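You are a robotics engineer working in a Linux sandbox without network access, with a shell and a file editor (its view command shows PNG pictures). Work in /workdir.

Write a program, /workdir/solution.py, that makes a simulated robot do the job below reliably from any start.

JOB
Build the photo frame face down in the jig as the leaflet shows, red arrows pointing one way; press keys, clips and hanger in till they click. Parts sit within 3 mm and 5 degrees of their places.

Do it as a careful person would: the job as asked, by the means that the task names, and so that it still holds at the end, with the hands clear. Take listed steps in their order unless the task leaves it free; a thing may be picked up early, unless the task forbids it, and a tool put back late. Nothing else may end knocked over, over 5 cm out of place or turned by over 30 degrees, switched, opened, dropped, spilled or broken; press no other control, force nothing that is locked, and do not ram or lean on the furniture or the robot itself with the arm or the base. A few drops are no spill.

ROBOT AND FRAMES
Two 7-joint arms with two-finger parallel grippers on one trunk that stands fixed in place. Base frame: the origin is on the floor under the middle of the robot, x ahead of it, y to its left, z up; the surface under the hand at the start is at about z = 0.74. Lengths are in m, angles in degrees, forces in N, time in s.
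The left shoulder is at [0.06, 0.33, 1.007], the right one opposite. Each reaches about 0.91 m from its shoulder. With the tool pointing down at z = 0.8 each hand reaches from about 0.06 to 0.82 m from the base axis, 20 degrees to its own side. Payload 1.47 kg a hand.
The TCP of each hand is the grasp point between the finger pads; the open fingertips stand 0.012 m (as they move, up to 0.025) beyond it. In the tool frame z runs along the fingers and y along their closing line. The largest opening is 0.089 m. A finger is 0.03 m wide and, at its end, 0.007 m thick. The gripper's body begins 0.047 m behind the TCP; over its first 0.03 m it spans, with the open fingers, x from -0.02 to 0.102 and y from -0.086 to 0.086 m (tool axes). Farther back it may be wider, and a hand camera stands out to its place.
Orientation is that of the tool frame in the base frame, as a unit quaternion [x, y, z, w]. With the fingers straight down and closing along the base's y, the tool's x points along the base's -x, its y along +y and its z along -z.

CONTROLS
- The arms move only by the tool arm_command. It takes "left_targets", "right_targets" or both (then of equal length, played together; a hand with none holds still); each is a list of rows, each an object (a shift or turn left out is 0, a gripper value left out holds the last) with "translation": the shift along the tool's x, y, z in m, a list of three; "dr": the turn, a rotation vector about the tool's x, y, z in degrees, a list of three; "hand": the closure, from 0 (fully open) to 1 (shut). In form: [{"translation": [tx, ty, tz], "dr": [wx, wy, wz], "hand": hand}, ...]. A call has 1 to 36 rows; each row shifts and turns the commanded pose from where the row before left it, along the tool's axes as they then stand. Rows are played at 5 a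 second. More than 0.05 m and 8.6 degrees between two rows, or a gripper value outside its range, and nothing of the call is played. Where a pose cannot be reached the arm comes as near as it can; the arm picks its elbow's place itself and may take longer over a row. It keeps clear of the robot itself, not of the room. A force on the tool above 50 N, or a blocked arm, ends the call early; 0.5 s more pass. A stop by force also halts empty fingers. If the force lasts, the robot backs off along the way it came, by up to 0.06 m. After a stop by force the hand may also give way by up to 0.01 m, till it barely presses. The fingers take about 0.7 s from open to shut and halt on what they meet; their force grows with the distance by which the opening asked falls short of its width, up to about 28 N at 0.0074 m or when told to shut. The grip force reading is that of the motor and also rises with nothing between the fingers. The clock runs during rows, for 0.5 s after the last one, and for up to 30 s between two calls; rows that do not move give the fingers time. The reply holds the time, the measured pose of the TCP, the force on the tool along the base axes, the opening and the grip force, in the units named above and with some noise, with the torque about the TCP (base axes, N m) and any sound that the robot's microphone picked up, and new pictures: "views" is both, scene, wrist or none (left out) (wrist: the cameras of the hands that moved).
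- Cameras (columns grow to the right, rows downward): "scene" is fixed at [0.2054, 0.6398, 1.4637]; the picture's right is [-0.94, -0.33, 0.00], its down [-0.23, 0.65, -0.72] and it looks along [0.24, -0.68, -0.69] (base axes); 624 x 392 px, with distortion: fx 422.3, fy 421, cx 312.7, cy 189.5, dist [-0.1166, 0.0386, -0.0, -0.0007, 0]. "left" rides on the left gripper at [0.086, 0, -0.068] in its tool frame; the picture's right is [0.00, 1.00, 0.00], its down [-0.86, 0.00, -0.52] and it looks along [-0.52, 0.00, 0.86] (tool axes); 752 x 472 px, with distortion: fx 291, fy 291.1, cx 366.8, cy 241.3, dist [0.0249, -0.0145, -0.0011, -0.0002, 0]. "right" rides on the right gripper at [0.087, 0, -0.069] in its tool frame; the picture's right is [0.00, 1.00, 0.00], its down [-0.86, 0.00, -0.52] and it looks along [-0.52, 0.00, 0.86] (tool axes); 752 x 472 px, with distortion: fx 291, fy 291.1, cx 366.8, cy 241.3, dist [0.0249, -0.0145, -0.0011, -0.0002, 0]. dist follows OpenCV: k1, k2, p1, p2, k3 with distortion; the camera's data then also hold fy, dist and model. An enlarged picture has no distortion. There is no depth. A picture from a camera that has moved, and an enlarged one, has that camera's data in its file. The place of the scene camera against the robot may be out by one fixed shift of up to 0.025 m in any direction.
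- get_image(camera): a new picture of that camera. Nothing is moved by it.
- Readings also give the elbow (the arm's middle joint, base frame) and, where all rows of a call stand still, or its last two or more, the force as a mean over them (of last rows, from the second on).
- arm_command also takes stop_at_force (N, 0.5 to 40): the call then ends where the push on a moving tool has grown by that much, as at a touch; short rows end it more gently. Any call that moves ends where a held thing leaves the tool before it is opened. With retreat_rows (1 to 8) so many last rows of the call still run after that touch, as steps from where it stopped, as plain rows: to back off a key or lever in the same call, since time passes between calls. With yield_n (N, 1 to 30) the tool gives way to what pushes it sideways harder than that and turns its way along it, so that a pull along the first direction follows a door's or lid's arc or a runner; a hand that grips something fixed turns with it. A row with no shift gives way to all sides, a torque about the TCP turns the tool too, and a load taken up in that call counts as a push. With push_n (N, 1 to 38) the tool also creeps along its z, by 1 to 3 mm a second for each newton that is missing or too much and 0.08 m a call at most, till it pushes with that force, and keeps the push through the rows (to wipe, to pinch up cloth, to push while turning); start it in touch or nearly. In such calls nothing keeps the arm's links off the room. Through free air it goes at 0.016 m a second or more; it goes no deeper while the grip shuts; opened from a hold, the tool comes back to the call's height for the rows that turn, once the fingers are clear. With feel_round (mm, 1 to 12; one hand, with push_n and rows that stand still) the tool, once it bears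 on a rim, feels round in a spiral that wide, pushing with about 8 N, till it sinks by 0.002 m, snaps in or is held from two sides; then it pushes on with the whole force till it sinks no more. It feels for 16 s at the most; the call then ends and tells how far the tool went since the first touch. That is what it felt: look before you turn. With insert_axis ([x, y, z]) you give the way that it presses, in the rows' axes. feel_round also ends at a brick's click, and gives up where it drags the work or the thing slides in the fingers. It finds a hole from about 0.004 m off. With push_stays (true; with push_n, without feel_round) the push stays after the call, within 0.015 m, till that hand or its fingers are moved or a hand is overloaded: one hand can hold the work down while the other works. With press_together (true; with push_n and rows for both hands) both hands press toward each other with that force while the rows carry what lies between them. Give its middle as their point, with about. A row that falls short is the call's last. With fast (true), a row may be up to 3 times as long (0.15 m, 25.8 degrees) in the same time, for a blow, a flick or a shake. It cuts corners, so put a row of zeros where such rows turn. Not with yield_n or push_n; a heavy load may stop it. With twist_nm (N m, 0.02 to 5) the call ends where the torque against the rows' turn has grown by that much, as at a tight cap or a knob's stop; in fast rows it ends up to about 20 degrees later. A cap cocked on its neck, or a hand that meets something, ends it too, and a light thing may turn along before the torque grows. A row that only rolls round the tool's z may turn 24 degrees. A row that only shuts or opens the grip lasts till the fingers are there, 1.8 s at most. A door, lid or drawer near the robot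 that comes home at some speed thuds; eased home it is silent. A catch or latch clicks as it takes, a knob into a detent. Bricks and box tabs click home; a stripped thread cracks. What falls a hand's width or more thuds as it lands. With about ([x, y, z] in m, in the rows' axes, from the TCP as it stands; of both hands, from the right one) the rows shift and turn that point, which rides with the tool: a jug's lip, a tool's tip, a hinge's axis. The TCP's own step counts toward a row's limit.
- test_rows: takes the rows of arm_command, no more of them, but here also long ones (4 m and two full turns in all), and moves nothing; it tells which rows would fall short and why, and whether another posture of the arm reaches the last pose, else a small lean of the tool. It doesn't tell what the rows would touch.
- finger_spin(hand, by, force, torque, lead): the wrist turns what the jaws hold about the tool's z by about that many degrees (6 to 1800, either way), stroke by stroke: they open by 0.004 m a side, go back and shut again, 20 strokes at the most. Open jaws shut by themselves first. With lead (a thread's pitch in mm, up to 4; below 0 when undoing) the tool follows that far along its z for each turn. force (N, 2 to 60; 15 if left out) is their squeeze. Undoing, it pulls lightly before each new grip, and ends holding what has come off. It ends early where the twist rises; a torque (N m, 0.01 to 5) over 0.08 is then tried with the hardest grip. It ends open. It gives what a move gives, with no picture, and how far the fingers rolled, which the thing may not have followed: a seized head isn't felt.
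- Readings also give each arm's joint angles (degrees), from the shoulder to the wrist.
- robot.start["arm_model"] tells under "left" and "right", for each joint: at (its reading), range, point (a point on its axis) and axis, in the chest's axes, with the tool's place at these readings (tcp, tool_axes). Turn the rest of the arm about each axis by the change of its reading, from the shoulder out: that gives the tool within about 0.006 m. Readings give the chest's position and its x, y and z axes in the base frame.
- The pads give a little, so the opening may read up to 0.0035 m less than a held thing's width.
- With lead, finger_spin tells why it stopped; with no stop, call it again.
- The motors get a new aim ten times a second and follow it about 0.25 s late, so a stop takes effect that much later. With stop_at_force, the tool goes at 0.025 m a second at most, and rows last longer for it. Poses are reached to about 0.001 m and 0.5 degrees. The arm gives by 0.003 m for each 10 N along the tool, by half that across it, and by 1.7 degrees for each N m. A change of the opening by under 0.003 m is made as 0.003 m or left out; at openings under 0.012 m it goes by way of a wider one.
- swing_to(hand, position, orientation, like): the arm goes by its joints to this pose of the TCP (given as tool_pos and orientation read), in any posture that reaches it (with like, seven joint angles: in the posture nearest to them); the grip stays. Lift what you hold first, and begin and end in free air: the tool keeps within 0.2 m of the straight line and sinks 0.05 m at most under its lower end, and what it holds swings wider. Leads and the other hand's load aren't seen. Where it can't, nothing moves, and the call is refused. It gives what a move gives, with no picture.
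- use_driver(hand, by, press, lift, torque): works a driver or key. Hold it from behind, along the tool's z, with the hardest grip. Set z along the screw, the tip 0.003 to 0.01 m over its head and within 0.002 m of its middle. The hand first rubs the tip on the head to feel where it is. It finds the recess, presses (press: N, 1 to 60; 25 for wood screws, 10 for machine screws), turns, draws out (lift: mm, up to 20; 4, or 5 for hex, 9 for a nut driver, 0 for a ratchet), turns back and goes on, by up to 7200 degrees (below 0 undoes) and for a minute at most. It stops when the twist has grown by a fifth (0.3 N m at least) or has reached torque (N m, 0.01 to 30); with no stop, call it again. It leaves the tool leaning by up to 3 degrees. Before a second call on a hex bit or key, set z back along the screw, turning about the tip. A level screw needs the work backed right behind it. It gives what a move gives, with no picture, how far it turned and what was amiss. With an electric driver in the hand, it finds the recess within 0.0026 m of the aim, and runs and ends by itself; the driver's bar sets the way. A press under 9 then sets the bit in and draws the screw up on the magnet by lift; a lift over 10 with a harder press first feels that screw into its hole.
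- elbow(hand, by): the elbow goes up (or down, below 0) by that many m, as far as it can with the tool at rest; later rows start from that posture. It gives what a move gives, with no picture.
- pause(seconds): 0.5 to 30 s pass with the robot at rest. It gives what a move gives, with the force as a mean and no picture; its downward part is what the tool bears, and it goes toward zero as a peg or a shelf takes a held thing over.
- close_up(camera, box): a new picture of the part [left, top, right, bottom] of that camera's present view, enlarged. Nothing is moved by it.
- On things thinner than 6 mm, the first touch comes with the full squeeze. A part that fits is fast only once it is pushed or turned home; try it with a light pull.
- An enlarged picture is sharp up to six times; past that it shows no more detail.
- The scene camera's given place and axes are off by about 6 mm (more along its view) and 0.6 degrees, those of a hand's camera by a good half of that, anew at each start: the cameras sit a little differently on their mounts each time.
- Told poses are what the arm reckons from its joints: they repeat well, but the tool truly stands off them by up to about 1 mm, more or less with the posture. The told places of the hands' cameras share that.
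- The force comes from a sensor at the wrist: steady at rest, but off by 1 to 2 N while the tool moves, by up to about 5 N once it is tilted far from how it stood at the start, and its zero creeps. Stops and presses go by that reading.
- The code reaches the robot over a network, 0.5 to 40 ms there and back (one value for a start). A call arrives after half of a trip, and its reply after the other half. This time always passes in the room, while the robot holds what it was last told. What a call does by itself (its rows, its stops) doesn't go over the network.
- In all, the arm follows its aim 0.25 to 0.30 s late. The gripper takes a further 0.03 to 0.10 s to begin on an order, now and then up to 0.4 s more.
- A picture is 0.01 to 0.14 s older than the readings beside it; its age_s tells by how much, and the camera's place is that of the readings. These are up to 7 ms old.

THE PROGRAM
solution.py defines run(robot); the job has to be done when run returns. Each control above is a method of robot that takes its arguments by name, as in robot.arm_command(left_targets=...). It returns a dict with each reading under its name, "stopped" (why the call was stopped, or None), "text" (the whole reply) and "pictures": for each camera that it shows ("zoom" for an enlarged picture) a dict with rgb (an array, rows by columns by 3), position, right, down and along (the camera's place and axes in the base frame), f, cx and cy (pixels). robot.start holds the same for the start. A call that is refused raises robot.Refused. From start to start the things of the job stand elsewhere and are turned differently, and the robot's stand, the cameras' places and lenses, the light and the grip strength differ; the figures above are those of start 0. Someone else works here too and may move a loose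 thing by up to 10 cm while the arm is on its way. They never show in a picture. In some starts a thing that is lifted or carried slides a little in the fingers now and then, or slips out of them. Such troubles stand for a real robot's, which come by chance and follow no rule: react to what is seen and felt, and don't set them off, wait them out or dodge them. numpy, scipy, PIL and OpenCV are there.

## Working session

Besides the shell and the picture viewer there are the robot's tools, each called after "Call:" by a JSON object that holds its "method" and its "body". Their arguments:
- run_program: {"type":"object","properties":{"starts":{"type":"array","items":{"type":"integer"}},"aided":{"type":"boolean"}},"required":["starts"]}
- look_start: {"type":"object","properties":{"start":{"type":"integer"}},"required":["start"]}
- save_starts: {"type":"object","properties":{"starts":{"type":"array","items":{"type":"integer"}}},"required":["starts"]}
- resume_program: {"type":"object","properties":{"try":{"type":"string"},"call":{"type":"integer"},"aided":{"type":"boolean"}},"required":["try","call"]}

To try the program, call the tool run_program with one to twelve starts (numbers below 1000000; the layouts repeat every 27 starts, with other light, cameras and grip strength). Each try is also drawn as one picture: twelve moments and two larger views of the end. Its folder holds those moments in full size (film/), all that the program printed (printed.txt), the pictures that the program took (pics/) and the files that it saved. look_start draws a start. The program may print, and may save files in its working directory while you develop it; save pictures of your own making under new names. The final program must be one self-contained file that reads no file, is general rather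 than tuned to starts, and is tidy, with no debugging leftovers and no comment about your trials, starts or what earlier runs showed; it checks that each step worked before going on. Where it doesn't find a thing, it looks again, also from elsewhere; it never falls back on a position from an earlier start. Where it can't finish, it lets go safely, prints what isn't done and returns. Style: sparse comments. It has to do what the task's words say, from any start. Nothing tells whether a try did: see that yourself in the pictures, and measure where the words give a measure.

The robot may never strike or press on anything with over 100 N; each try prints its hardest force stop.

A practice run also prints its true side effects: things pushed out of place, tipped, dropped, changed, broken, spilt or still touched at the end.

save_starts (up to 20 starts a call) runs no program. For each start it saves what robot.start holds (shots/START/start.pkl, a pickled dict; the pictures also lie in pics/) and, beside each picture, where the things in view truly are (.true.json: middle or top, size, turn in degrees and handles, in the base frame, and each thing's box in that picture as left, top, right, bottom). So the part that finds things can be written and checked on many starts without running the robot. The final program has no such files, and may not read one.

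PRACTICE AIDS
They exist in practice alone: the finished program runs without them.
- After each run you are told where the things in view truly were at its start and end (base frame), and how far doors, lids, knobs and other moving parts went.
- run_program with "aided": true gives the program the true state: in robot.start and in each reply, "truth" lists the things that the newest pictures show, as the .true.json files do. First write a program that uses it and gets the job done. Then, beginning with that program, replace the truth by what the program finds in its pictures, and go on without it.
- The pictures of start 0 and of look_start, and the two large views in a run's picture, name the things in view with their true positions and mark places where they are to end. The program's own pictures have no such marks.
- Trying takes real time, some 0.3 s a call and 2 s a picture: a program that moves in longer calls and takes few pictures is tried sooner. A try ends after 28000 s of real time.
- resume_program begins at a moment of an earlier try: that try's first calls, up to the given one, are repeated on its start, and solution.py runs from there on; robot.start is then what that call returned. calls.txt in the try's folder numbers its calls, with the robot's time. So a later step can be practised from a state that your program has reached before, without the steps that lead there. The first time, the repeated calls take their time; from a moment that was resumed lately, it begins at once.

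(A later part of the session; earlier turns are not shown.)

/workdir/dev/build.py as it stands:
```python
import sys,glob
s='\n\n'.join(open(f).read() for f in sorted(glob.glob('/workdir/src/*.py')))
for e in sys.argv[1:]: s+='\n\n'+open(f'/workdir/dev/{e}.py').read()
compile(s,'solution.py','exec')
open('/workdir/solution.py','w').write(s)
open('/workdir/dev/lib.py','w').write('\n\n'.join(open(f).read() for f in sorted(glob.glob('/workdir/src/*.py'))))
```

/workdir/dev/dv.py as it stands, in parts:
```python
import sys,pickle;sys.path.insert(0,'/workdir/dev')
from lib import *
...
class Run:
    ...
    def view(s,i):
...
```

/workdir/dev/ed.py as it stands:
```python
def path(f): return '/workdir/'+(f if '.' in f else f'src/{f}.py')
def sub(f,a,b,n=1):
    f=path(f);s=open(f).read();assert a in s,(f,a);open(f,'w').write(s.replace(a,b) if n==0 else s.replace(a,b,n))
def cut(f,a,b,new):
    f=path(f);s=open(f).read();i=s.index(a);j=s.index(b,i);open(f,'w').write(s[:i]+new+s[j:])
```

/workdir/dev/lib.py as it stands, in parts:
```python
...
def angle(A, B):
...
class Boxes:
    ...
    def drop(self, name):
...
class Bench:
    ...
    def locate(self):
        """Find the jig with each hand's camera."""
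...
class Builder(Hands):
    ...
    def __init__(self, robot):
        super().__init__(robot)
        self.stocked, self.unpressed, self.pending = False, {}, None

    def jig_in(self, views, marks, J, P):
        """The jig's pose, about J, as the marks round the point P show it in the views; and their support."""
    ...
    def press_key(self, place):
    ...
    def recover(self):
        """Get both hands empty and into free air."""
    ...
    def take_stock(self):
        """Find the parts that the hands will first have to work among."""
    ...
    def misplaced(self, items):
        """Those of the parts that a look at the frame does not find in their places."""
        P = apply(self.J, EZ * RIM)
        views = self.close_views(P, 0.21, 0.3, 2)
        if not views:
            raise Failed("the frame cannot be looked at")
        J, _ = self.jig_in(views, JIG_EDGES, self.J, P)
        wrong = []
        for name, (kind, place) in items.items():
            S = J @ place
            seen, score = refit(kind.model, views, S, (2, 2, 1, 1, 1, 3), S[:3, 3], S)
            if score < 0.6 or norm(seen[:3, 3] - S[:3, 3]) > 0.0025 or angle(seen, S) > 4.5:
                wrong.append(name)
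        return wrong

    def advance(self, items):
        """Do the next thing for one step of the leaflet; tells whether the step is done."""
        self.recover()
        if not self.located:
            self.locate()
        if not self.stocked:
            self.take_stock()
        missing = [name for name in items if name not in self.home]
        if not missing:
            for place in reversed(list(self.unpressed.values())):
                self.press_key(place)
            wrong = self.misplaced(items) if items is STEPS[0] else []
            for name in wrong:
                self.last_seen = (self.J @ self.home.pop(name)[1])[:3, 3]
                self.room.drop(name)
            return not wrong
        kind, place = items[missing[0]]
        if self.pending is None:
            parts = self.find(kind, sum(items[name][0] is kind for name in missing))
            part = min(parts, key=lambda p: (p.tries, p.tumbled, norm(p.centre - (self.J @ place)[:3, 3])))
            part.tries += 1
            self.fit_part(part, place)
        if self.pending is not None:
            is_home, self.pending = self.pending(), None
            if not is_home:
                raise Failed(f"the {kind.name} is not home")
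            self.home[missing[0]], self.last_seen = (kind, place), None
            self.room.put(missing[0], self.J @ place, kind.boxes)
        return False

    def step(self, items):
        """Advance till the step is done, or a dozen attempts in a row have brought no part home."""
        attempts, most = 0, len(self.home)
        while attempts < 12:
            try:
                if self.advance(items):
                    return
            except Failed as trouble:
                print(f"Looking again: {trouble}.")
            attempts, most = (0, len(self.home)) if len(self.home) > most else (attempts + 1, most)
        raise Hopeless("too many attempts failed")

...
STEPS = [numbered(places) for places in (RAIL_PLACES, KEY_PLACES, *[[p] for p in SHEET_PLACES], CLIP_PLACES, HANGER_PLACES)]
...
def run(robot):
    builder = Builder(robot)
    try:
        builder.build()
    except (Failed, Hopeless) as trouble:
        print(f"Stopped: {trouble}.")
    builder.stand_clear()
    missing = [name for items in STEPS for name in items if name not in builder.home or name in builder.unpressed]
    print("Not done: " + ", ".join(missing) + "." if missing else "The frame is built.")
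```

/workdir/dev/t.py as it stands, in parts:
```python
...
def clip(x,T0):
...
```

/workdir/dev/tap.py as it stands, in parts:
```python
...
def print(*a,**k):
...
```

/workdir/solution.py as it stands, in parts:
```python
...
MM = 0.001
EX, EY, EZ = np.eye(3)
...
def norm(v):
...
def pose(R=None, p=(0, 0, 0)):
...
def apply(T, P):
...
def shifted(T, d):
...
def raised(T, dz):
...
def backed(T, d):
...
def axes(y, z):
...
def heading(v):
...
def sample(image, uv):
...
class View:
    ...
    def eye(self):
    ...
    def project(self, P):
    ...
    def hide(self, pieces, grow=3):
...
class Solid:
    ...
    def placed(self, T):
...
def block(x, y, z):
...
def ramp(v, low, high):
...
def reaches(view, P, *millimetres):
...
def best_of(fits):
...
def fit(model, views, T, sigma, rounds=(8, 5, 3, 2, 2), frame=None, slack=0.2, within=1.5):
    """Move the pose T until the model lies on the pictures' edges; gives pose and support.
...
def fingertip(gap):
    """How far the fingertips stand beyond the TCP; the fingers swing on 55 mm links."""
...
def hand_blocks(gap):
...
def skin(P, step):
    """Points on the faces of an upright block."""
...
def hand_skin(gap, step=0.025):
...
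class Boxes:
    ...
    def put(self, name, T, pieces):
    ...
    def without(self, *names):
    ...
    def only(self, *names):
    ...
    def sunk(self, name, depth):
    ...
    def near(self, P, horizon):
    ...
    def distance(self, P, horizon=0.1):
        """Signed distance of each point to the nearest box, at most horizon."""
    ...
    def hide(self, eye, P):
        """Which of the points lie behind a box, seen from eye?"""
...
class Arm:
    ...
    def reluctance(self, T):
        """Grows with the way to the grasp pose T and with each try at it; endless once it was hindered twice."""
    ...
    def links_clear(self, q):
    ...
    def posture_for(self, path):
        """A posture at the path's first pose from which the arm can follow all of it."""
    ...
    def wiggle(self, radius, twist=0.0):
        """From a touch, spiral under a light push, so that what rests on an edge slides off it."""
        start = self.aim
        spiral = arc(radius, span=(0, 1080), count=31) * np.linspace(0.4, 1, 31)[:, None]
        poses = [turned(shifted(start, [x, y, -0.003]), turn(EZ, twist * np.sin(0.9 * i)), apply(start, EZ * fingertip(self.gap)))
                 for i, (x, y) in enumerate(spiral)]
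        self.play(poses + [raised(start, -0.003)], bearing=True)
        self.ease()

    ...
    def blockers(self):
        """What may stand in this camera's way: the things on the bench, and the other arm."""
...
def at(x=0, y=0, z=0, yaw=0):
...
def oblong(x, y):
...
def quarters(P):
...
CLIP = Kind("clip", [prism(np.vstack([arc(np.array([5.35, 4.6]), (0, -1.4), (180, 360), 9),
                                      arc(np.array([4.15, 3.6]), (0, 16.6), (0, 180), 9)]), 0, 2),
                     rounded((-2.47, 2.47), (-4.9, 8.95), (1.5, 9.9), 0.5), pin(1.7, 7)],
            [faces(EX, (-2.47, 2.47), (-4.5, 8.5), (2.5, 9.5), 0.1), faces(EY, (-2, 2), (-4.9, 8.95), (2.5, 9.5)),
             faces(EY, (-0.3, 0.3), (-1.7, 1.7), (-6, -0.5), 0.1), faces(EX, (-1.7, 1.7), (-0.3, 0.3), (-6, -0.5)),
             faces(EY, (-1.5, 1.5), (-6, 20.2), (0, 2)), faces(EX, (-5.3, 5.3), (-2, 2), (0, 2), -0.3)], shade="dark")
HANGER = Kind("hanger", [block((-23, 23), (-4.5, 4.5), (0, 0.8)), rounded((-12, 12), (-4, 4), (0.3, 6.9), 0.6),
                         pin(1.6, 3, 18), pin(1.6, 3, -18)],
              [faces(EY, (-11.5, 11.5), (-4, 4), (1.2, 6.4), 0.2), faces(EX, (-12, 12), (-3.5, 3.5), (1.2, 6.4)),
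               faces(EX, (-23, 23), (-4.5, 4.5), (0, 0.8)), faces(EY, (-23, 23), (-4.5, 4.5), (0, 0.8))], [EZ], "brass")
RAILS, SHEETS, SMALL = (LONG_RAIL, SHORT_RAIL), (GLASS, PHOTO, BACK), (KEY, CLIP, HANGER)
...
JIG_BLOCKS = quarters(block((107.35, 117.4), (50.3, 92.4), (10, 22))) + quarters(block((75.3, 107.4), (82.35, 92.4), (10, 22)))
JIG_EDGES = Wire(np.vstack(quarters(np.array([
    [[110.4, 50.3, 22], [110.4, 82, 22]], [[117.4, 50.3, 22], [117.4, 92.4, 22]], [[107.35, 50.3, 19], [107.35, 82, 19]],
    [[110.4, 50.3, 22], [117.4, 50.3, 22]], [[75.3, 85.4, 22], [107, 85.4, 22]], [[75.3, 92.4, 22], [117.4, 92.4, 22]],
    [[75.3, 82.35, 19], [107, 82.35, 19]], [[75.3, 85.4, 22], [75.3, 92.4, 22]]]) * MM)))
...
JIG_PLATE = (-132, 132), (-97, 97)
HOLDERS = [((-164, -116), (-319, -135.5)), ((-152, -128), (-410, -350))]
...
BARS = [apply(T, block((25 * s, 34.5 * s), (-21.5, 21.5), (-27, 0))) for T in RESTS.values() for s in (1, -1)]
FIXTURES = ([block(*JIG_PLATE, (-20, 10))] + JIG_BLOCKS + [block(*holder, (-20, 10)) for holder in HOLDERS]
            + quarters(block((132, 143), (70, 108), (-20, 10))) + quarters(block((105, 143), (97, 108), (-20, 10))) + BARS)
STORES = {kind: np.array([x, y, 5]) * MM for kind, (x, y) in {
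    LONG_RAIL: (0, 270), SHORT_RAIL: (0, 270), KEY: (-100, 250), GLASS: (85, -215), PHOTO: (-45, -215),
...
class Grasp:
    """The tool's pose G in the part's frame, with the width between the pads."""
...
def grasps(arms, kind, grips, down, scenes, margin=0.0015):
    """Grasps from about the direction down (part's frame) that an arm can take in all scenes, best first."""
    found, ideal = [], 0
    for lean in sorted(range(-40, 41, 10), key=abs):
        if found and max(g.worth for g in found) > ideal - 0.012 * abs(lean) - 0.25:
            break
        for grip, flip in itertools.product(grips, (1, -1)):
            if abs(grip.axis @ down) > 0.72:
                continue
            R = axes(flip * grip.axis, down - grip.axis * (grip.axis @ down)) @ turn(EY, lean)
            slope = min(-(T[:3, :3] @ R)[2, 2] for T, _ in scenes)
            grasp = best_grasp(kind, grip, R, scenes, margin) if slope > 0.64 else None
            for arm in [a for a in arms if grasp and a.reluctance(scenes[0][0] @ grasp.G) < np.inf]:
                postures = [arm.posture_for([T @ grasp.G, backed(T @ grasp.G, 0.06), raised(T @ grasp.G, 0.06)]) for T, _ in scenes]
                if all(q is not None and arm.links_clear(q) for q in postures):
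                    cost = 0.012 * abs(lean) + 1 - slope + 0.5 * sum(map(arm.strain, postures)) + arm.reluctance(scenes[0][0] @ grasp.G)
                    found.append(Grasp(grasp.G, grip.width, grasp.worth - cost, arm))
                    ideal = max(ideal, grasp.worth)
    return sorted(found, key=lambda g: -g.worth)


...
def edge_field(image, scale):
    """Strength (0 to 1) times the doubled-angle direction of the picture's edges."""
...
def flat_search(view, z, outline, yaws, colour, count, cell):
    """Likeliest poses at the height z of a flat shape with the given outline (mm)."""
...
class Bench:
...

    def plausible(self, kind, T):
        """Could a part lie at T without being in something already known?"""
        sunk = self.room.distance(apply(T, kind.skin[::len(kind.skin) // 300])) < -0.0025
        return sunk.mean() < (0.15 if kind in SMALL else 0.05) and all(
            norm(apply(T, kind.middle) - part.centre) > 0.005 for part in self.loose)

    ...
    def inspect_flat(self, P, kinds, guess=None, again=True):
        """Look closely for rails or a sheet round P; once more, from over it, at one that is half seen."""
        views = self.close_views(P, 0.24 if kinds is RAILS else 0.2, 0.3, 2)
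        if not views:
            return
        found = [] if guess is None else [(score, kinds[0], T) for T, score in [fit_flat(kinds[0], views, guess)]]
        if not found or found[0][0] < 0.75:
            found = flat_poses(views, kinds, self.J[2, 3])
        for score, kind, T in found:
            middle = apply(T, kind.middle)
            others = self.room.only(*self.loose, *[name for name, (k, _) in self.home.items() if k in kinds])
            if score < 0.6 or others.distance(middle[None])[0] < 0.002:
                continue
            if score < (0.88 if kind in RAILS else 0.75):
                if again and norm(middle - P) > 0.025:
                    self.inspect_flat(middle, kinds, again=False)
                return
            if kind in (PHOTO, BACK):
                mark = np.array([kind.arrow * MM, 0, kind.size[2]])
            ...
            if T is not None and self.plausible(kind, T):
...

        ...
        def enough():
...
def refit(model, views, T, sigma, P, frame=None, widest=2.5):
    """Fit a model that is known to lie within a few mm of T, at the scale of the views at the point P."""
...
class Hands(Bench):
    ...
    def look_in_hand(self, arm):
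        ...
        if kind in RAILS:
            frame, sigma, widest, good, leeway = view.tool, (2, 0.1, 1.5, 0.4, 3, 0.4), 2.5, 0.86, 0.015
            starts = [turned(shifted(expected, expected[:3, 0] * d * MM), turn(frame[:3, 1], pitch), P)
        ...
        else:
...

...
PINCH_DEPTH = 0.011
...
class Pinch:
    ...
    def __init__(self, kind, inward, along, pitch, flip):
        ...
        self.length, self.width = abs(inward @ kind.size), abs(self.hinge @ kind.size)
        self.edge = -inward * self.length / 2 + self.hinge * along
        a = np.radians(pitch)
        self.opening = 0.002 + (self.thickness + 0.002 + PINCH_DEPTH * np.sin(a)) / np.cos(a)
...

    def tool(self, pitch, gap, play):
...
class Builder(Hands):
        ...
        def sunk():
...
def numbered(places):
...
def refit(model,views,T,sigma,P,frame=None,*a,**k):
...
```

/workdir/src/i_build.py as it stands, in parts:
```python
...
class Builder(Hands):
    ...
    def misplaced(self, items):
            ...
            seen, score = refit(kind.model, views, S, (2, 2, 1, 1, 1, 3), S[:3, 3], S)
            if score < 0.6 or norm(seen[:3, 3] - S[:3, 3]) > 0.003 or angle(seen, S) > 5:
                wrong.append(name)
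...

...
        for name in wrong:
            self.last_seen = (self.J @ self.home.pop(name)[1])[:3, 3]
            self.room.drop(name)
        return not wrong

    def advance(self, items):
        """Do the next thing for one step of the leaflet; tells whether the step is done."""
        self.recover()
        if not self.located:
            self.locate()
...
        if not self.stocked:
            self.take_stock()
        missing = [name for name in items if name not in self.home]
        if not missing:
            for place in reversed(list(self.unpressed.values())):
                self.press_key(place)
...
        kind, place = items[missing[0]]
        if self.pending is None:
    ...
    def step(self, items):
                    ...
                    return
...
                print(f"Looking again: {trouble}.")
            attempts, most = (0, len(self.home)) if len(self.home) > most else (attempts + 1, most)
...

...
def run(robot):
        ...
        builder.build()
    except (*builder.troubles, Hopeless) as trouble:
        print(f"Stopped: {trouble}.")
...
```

View /workdir/runs/030_start188/film.png

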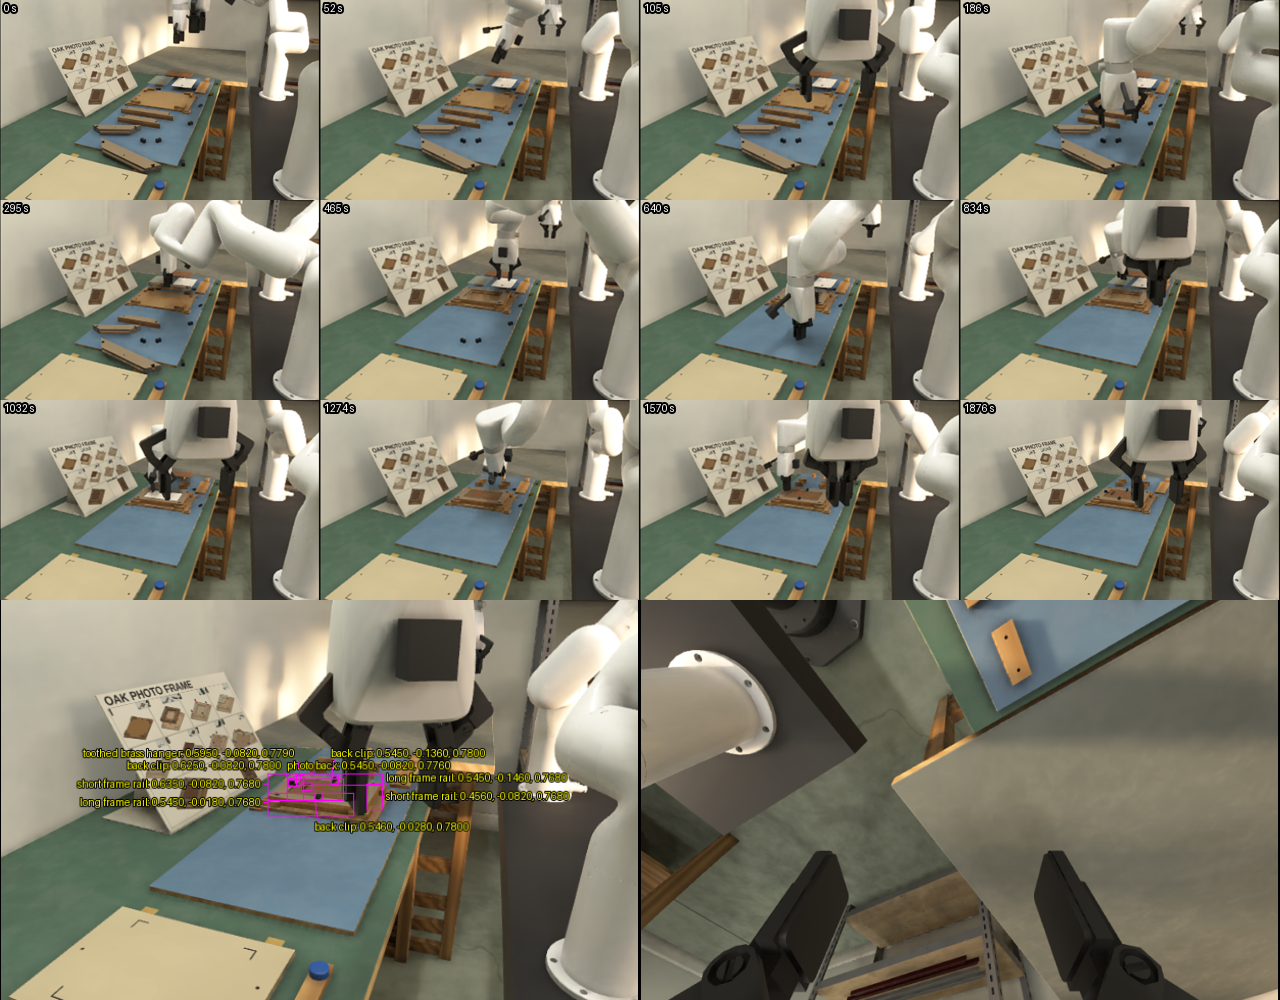

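```bash
cd /workdir && cat > /tmp/e.py <<'E'
import sys;sys.path.insert(0,'/workdir/dev')
from ed import *
sub('i_build','> 0.0025 or angle(seen, S) > 4.5:','> 0.003 or angle(seen, S) > 5:')
cut('i_build','    def advance(','        kind, place = items[missing[0]]','''    def check_rails(self):
        """Strike off the rails that do not lie in their places; tells whether all do."""
        wrong = self.misplaced(self.home) if self.home else []
        for name in wrong:
            self.last_seen = (self.J @ self.home.pop(name)[1])[:3, 3]
            self.room.drop(name)
        return not wrong

    def advance(self, items):
        """Do the next thing for one step of the leaflet; tells whether the step is done."""
        self.recover()
        if not self.located:
            self.locate()
            if items is STEPS[0]:
                self.check_rails()
        if not self.stocked:
            self.take_stock()
        missing = [name for name in items if name not in self.home]
        if not missing:
            for place in reversed(list(self.unpressed.values())):
                self.press_key(place)
            return items is not STEPS[0] or self.check_rails()
''')
sub('i_build','''        self.stocked, self.unpressed, self.pending = False, {}, None
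''','''        self.stocked, self.unpressed, self.pending = False, {}, None
        self.troubles = (Failed, robot.Refused, ValueError, cv2.error)
''')
sub('i_build','''            except Failed as trouble:
                print(f"Looking again''','''            except self.troubles as trouble:
                print(f"Looking again''')
sub('i_build','''            except Failed as trouble:
                print(f"While''','''            except self.troubles as trouble:
                print(f"While''')
sub('i_build','except (Failed, Hopeless) as trouble','except (*builder.troubles, Hopeless) as trouble')
E
python3 /tmp/e.py; awk 'length>120{print FILENAME":"FNR": "$0}' src/*.py | sed 's/^src.//'
```

```text
b_vision.py:164:     colour = np.mean([sample(view.smooth, line + k * side) for k in (range(-9, 10, 3) if shade == "clear" else (-1.5, 0, 1.5))], 0)
c_arm.py:207:         return np.vstack([hand_skin(gap), apply(self.in_hand, np.vstack([self.held.solid.points, self.held.skin[::60]]))])
c_arm.py:408:         poses = [turned(shifted(start, [x, y, -0.003]), turn(EZ, twist * np.sin(0.9 * i)), apply(start, EZ * fingertip(self.gap)))
c_arm.py:494:         return self.room.sunk("ground", 0.003).put("hand", other.T, hand_blocks(other.gap)).put("links", np.eye(4), links)
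c_arm.py:554:             T, _ = fit(edges, views, pose(None, np.array(shift) * MM), (5, 5, 5, 0.2, 0.2, 0.2), (30, 20, 12), slack=1e-3)
d_parts.py:131: JIG_BLOCKS = quarters(block((107.35, 117.4), (50.3, 92.4), (10, 22))) + quarters(block((75.3, 107.4), (82.35, 92.4), (10, 22)))
d_parts.py:133:     [[110.4, 50.3, 22], [110.4, 82, 22]], [[117.4, 50.3, 22], [117.4, 92.4, 22]], [[107.35, 50.3, 19], [107.35, 82, 19]],
d_parts.py:143:             + quarters(block((132, 143), (70, 108), (-20, 10))) + quarters(block((105, 143), (97, 108), (-20, 10))) + BARS)
e_grasp.py:52:                 if all(hand_room(boxes, T @ grasp.G, gap) > 0.0005 for T, boxes in scenes for gap in (grasp.opening, grip.width)):
e_grasp.py:73:                 postures = [arm.posture_for([T @ grasp.G, backed(T @ grasp.G, 0.06), raised(T @ grasp.G, 0.06)]) for T, _ in scenes]
e_grasp.py:75:                     cost = 0.012 * abs(lean) + 1 - slope + 0.5 * sum(map(arm.strain, postures)) + arm.reluctance(scenes[0][0] @ grasp.G)
f_find.py:35:     return cv2.GaussianBlur(cv2.resize(image, None, fx=1 / times, fy=1 / times, interpolation=cv2.INTER_AREA), (0, 0), blur)
f_find.py:113:     fits = [fit(kind.model, views, S, (4, 4, 4, 6, 4, 3), reaches(views[0], P, 4, 3, 2, 1.2, 0.6, 0.6), frame=S, slack=0.4)
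f_find.py:135:     line = np.stack([x[:, None] - np.outer(np.sin(a), s), y[:, None] + np.outer(np.cos(a), s), np.full((len(x), len(s)), -7)], -1)
f_find.py:136:     table, paper = [np.log(sample(view.smooth[..., 0], view.project(apply(J, (line + EX * d) * MM))) + 10) for d in (-3, 3)]
f_find.py:161:             likeness = np.mean(ramp(-np.ptp(patch, axis=2) / (patch.max(2) + 40), -0.24, -0.12) * ramp(-patch.max(2), -190, -140))
f_find.py:172:         downs = {KEY: [-EZ, EX, EY], CLIP: [-EZ, EZ, (0.96, 0.08, 0.28), (-0.96, 0.08, 0.28)], HANGER: [-EZ, EZ, EY]}[kind]
f_find.py:203:             cell = np.clip(np.round((view.project(P + self.offsets) - centre) * scale), -self.HALF, self.HALF) + self.HALF
f_find.py:216:             total = total + cv2.matchTemplate(scene, np.dstack([edge_field(shape, 0.5), shape]), cv2.TM_CCORR).ravel()[cells]
g_bench.py:87:                                        block((430, 900), (-1500, 1500), (0, 1500)), block((190, 900), (540, 1500), (0, 300))])
g_bench.py:114:             T = flat_search(views[0], self.J[2, 3] + 0.01, oblong(*JIG_PLATE), heading(self.J[:, 0]) + np.arange(-4, 5), warmth, 1, 0.002)[0]
g_bench.py:131:             sights = [-EZ] + [sight_from(toward + a, tilt) for tilt in (35, 15, 50) for a in (45, -45, 0, 90, -90, 135, -135, 180)]
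g_bench.py:133:             sights.sort(key=lambda sight: blockers.hide(P - sight * distance, around).sum() // 2 + 2 * (sight @ facing > -0.4))
g_bench.py:136:                 if len(views) < count and all(sight @ other < 0.89 for other in used) and looker.vantage(P, sight, distance):
g_bench.py:173:         known = [part for part in self.loose if part.kind not in SHEETS] + [n for n, (k, _) in self.home.items() if k in SMALL]
g_bench.py:238:                 T = next((S for S in (T, T @ at(yaw=180)) if any(shows_arrow(view, apply(S, mark), 0.006) for view in views)), None)
g_bench.py:267:                         new = self.room.without("ground", "fixtures").distance(P[None])[0] > 0.004 and all(norm(P - Q) > 0.04 for Q in visited)
h_hands.py:101:             frame, sigma, widest, good, leeway = axes(view.tool[:3, 1], P - view.eye), (0.6, 0.1, 0.1, 0.4, 1.5, 0.4), 1.2, 0.75, 0.0018
h_hands.py:156:         for roll, yaw, tip in sorted(itertools.product(rolls, (0, 25, -25), (0, 20, -20)), key=lambda r: abs(r[0]) / 3 + abs(r[1]) + abs(r[2])):
h_hands.py:159:             bottom = min(min(lowest(S @ g.G, hand_skin(g.opening)), backed(S @ g.G, 0.25)[2, 3] - 0.09) for g in (give, take))
h_hands.py:184:             seen, score = best_of(refit(model, views, shifted(S @ at(yaw=a), giver.T[:3, 2] * d), (1, 1, 0.3, 1, 1, 2), P, frame, 1.5)
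h_hands.py:224:                     pairs += [(give, take, T) for give in grasps([giver], kind, kind.grips, -T[2, :3], [(T, crowded)])[:3]]
i_build.py:30:         return pose(axes(self.flip * up, ahead), self.edge + up * (gap / 2 - play) - ahead * (fingertip(gap) - PINCH_DEPTH))
i_build.py:34:         return S @ shifted(turned(np.eye(4), turn(self.hinge, pitch), self.inward * self.length / 2), -self.inward * 0.002)
i_build.py:39:         pivot = apply(end, self.inward * self.length / 2) - inward * (rim - S[2, 3]) / 2 / np.tan(np.radians(self.pitch))
i_build.py:53:             way = apply(self.propped(S, pitch), self.edge) - apply(start, self.edge) + start[:3, 2] * (gaps[-1] - self.thickness) / 2
i_build.py:79:             view.blockers = view.blockers.only("own", "held", *[n for n, (k, _) in self.home.items() if marks is JIG_EDGES or k is CLIP])
i_build.py:235:         """One hand raises the short rail and the key on it; the other takes the key by the half that then stands out."""
i_build.py:453:         if kind in SMALL and near is not None and self.room.only(*self.loose, *self.home).distance(near[None])[0] > 0.003:
i_build.py:532:         for name in self.misplaced({name: item for name, item in self.home.items() if item[0] in (*RAILS, CLIP, HANGER)}):
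i_build.py:547: STEPS = [numbered(places) for places in (RAIL_PLACES, KEY_PLACES, *[[p] for p in SHEET_PLACES], CLIP_PLACES, HANGER_PLACES)]
```

```bash
cd /workdir && rm -rf src_ctx8 && cp -r src src_ctx8 && cat > /tmp/e.py <<'E'
import sys;sys.path.insert(0,'/workdir/dev')
from ed import *
sub('b_vision','''    colour = np.mean([sample(view.smooth, line + k * side) for k in (range(-9, 10, 3) if shade == "clear" else (-1.5, 0, 1.5))], 0)
''','''    lanes = range(-9, 10, 3) if shade == "clear" else (-1.5, 0, 1.5)
    colour = np.mean([sample(view.smooth, line + k * side) for k in lanes], 0)
''')
sub('c_arm','''        return np.vstack([hand_skin(gap), apply(self.in_hand, np.vstack([self.held.solid.points, self.held.skin[::60]]))])
''','''        load = np.vstack([self.held.solid.points, self.held.skin[::60]])
        return np.vstack([hand_skin(gap), apply(self.in_hand, load)])
''')
sub('c_arm','''        start = self.aim
        spiral''','''        start, tips = self.aim, apply(self.aim, EZ * fingertip(self.gap))
        spiral''')
sub('c_arm','np.sin(0.9 * i)), apply(start, EZ * fingertip(self.gap)))','np.sin(0.9 * i)), tips)')
sub('c_arm','''        return self.room.sunk("ground", 0.003).put("hand", other.T, hand_blocks(other.gap)).put("links", np.eye(4), links)
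''','''        things = self.room.sunk("ground", 0.003)
        return things.put("hand", other.T, hand_blocks(other.gap)).put("links", np.eye(4), links)
''')
sub('c_arm','''            T, _ = fit(edges, views, pose(None, np.array(shift) * MM), (5,''','''            start = pose(None, np.array(shift) * MM)
            T, _ = fit(edges, views, start, (5,''')
sub('d_parts','''JIG_BLOCKS = quarters(block((107.35, 117.4), (50.3, 92.4), (10, 22))) + quarters(block((75.3, 107.4), (82.35, 92.4), (10, 22)))
''','''JIG_BLOCKS = (quarters(block((107.35, 117.4), (50.3, 92.4), (10, 22)))
              + quarters(block((75.3, 107.4), (82.35, 92.4), (10, 22))))
''')
cut('d_parts','    [[110.4, 50.3, 22], [110.4, 82, 22]]','MAT = ','''    [[110.4, 50.3, 22], [110.4, 82, 22]], [[117.4, 50.3, 22], [117.4, 92.4, 22]],
    [[107.35, 50.3, 19], [107.35, 82, 19]], [[110.4, 50.3, 22], [117.4, 50.3, 22]],
    [[75.3, 85.4, 22], [107, 85.4, 22]], [[75.3, 92.4, 22], [117.4, 92.4, 22]],
    [[75.3, 82.35, 19], [107, 82.35, 19]], [[75.3, 85.4, 22], [75.3, 92.4, 22]]]) * MM)))
''')
cut('d_parts','FIXTURES = ','STORES = ','''STOPS = quarters(block((132, 143), (70, 108), (-20, 10))) + quarters(block((105, 143), (97, 108), (-20, 10)))
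FIXTURES = [block(*plate, (-20, 10)) for plate in [JIG_PLATE] + HOLDERS] + JIG_BLOCKS + STOPS + BARS
''')
sub('e_grasp','''> 0.0005 for T, boxes in scenes for gap in (grasp.opening, grip.width)):''','''> 0.0005
                       for T, boxes in scenes for gap in (grasp.opening, grip.width)):''')
cut('e_grasp','            for arm in [a for a in arms if grasp','                    found.append(Grasp(','''            if grasp is None:
                continue
            tools = [T @ grasp.G for T, _ in scenes]
            for arm in [a for a in arms if a.reluctance(tools[0]) < np.inf]:
                postures = [arm.posture_for([T, backed(T, 0.06), raised(T, 0.06)]) for T in tools]
                if all(q is not None and arm.links_clear(q) for q in postures):
                    strain = sum(map(arm.strain, postures))
                    cost = 0.012 * abs(lean) + 1 - slope + 0.5 * strain + arm.reluctance(tools[0])
''')
sub('f_find','''    return cv2.GaussianBlur(cv2.resize(image, None, fx=1 / times, fy=1 / times, interpolation=cv2.INTER_AREA), (0, 0), blur)
''','''    small = cv2.resize(image, None, fx=1 / times, fy=1 / times, interpolation=cv2.INTER_AREA)
    return cv2.GaussianBlur(small, (0, 0), blur)
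''')
sub('f_find','''    fits = [fit(kind.model, views, S, (4, 4, 4, 6, 4, 3), reaches(views[0], P, 4, 3, 2, 1.2, 0.6, 0.6), frame=S''','''    rounds = reaches(views[0], P, 4, 3, 2, 1.2, 0.6, 0.6)
    fits = [fit(kind.model, views, S, (4, 4, 4, 6, 4, 3), rounds, frame=S''')
sub('f_find','''np.outer(np.cos(a), s), np.full((len(x), len(s)), -7)], -1)''','''np.outer(np.cos(a), s),
                     np.full((len(x), len(s)), -7)], -1)''')
sub('f_find',''' * MM))) + 10) for d in (-3, 3)]''',''' * MM))) + 10)
                    for d in (-3, 3)]''')
sub('f_find','''            likeness = np.mean(ramp(-np.ptp(patch, axis=2) / (patch.max(2) + 40), -0.24, -0.12) * ramp(-patch.max(2), -190, -140))
''','''            grey = ramp(-np.ptp(patch, axis=2) / (patch.max(2) + 40), -0.24, -0.12)
            likeness = np.mean(grey * ramp(-patch.max(2), -190, -140))
''')
sub('f_find','''(-0.96, 0.08, 0.28)], HANGER: [-EZ, EZ, EY]}[kind]''','''(-0.96, 0.08, 0.28)],
                 HANGER: [-EZ, EZ, EY]}[kind]''')
sub('f_find','''            cell = np.clip(np.round((view.project(P + self.offsets) - centre) * scale), -self.HALF, self.HALF) + self.HALF
''','''            cell = np.clip(np.round((view.project(P + self.offsets) - centre) * scale) + self.HALF, 0, 2 * self.HALF)
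''')
sub('f_find','''            total = total + cv2.matchTemplate(scene, np.dstack([edge_field(shape, 0.5), shape]), cv2.TM_CCORR).ravel()[cells]
''','''            pattern = np.dstack([edge_field(shape, 0.5), shape])
            total = total + cv2.matchTemplate(scene, pattern, cv2.TM_CCORR).ravel()[cells]
''')
sub('g_bench','''(0, 1500)), block((190, 900)''','''(0, 1500)),
                                       block((190, 900)''')
sub('g_bench','''            T = flat_search(views[0], self.J[2, 3] + 0.01, oblong(*JIG_PLATE), heading(self.J[:, 0]) + np.arange(-4, 5), warmth''','''            yaws = heading(self.J[:, 0]) + np.arange(-4, 5)
            T = flat_search(views[0], self.J[2, 3] + 0.01, oblong(*JIG_PLATE), yaws, warmth''')
sub('g_bench','''for tilt in (35, 15, 50) for a in (45,''','''for tilt in (35, 15, 50)
                              for a in (45,''')
sub('g_bench','''sights.sort(key=lambda sight: blockers.hide(P - sight * distance, around).sum() // 2 + 2 * (sight @ facing > -0.4))''','''sights.sort(key=lambda s: blockers.hide(P - s * distance, around).sum() // 2 + 2 * (s @ facing > -0.4))''')
sub('g_bench','''                if len(views) < count and all(sight @ other < 0.89 for other in used) and looker''','''                apart = all(sight @ other < 0.89 for other in used)
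                if len(views) < count and apart and looker''')
sub('g_bench','''if part.kind not in SHEETS] + [n for n, (k, _) in self.home.items() if k in SMALL]''','''if part.kind not in SHEETS] + self.placed(SMALL)''')
sub('g_bench','''*[name for name, (k, _) in self.home.items() if k in kinds])''','''*self.placed(kinds))''')
sub('g_bench','''    def plausible(self''','''    def placed(self, kinds):
        return [name for name, (kind, _) in self.home.items() if kind in kinds]

    def plausible(self''')
sub('g_bench','''                T = next((S for S in (T, T @ at(yaw=180)) if any(''','''                T = next((S for S in (T, T @ at(yaw=180))
                          if any(''')
sub('g_bench','''                        new = self.room.without("ground", "fixtures").distance(P[None])[0] > 0.004 and all(norm(P - Q) > 0.04 for Q in visited)
                        if score > 0.6 and new and not enough():''','''                        unknown = self.room.without("ground", "fixtures").distance(P[None])[0] > 0.004
                        if score > 0.6 and unknown and all(norm(P - Q) > 0.04 for Q in visited) and not enough():''')
sub('h_hands','''            frame, sigma, widest, good, leeway = axes(view.tool[:3, 1], P - view.eye), (0.6,''','''            frame = axes(view.tool[:3, 1], P - view.eye)
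            sigma, widest, good, leeway = (0.6,''')
sub('h_hands','''            frame, sigma, widest, good, leeway = view.tool, (2,''','''            frame = view.tool
            sigma, widest, good, leeway = (2,''')
sub('h_hands','''        for roll, yaw, tip in sorted(itertools.product(rolls, (0, 25, -25), (0, 20, -20)), key''','''        turns = itertools.product(rolls, (0, 25, -25), (0, 20, -20))
        for roll, yaw, tip in sorted(turns, key''')
sub('h_hands','''- 0.09) for g in (give, take))''','''- 0.09)
                         for g in (give, take))''')
sub('h_hands','''            seen, score = best_of(refit(model, views, shifted(S @ at(yaw=a), giver.T[:3, 2] * d), (1, 1, 0.3, 1, 1, 2), P, frame, 1.5)
                                  for a in (0, -8, 8, -16, 16) for d in (0, -0.002, 0.002))
''','''            starts = [shifted(S @ at(yaw=a), giver.T[:3, 2] * d * MM) for a in (0, -8, 8, -16, 16) for d in (0, -2, 2)]
            seen, score = best_of(refit(model, views, T, (1, 1, 0.3, 1, 1, 2), P, frame, 1.5) for T in starts)
''')
sub('h_hands','''                    pairs += [(give, take, T) for give in grasps([giver], kind, kind.grips, -T[2, :3], [(T, crowded)])[:3]]
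''','''                    gives = grasps([giver], kind, kind.grips, -T[2, :3], [(T, crowded)])
                    pairs += [(give, take, T) for give in gives[:3]]
''')
sub('i_build','''        return pose(axes(self.flip * up, ahead), self.edge + up * (gap / 2 - play) - ahead * (fingertip(gap) - PINCH_DEPTH))
''','''        place = self.edge + up * (gap / 2 - play) - ahead * (fingertip(gap) - PINCH_DEPTH)
        return pose(axes(self.flip * up, ahead), place)
''')
sub('i_build','''        self.edge = -inward * self.length / 2 + self.hinge * along
''','''        self.far = inward * self.length / 2
        self.edge = self.hinge * along - self.far
''')
sub('i_build','self.inward * self.length / 2','self.far',0)
sub('i_build',''' - apply(start, self.edge) + start[:3, 2] * (gaps[-1] - self.thickness) / 2
''',''' - apply(start, self.edge)
            way += start[:3, 2] * (gaps[-1] - self.thickness) / 2
''')
sub('i_build','''*[n for n, (k, _) in self.home.items() if marks is JIG_EDGES or k is CLIP])''','''*self.placed(RAILS if marks is JIG_EDGES else [CLIP]))''')
sub('i_build','''One hand raises the short rail and the key on it; the other takes the key by the half that then stands out.''','''One hand raises the short rail and the key on it; the other takes the key by the half that stands out.''')
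sub('i_build','''        if kind in SMALL and near is not None and self.room.only(*self.loose, *self.home).distance(near[None])[0] > 0.003:
''','''        parts = self.room.only(*self.loose, *self.home)
        if kind in SMALL and near is not None and parts.distance(near[None])[0] > 0.003:
''')
sub('i_build','''{name: item for name, item in self.home.items() if item[0] in (*RAILS, CLIP, HANGER)}''','''{name: self.home[name] for name in self.placed((*RAILS, CLIP, HANGER))}''')
sub('i_build','''STEPS = [numbered(places) for places in (RAIL''','''STEPS = [numbered(places)
         for places in (RAIL''')
E
python3 /tmp/e.py && python3 dev/build.py && python3 dev/lint.py; awk 'length>120{print FILENAME":"FNR": "$0}' src/*.py; grep -n '#' solution.py | grep -v -- '-----'; python3 -m pyflakes solution.py 2>&1 | head -3
```

```text
unused run
unused run
no attr set() | lines 2538 longest 120
597:    # ---- kinematics
713:    # ---- motion
796:        # Under load the arm gives away from its shoulder; the slanted aim makes up for that.
866:    # ---- its camera
1068:# Places in the jig's frame (on the mat under its middle, x along its arrow), in the leaflet's order.
1501:    # ---- the jig
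1560:    # ---- views
1604:    # ---- finding parts
1921:    # ---- choosing how to take a part
2067:    # ---- rails
2095:    # ---- keys, clips and hanger
2131:            # The hole lies where the camera's line of sight meets the height that was felt.
2247:    # ---- glass, photo and back
2390:    # ---- the leaflet's steps
python3.13: No module named pyflakes
```

```bash
cd /workdir && python3 dev/build.py tap && python3 dev/t2.py >/dev/null; timeout 500 python3 dev/k2.py 2>&1 | tail -3 | cut -c1-200
```

```text
7 [0.65 0.02] [0.09 0.07] 2 2 lean0 berth41 hand30 y was the wrong way up give l w10 z[0. 0. 1.] take z[ 0.    0.5  -0.87]
7 [0.65 0.02] [-0.09 -0.07] 2 2 lean0 berth41 hand30 y was the wrong way up give l w10 z[0. 0. 1.] take z[ 0.  0. -1.]
7 [0.65 0.02] [-0.09  0.07] 2 2 lean0 berth41 hand30 y was the wrong way up give l w10 z[0. 0. 1.] take z[ 0.  0. -1.]
```

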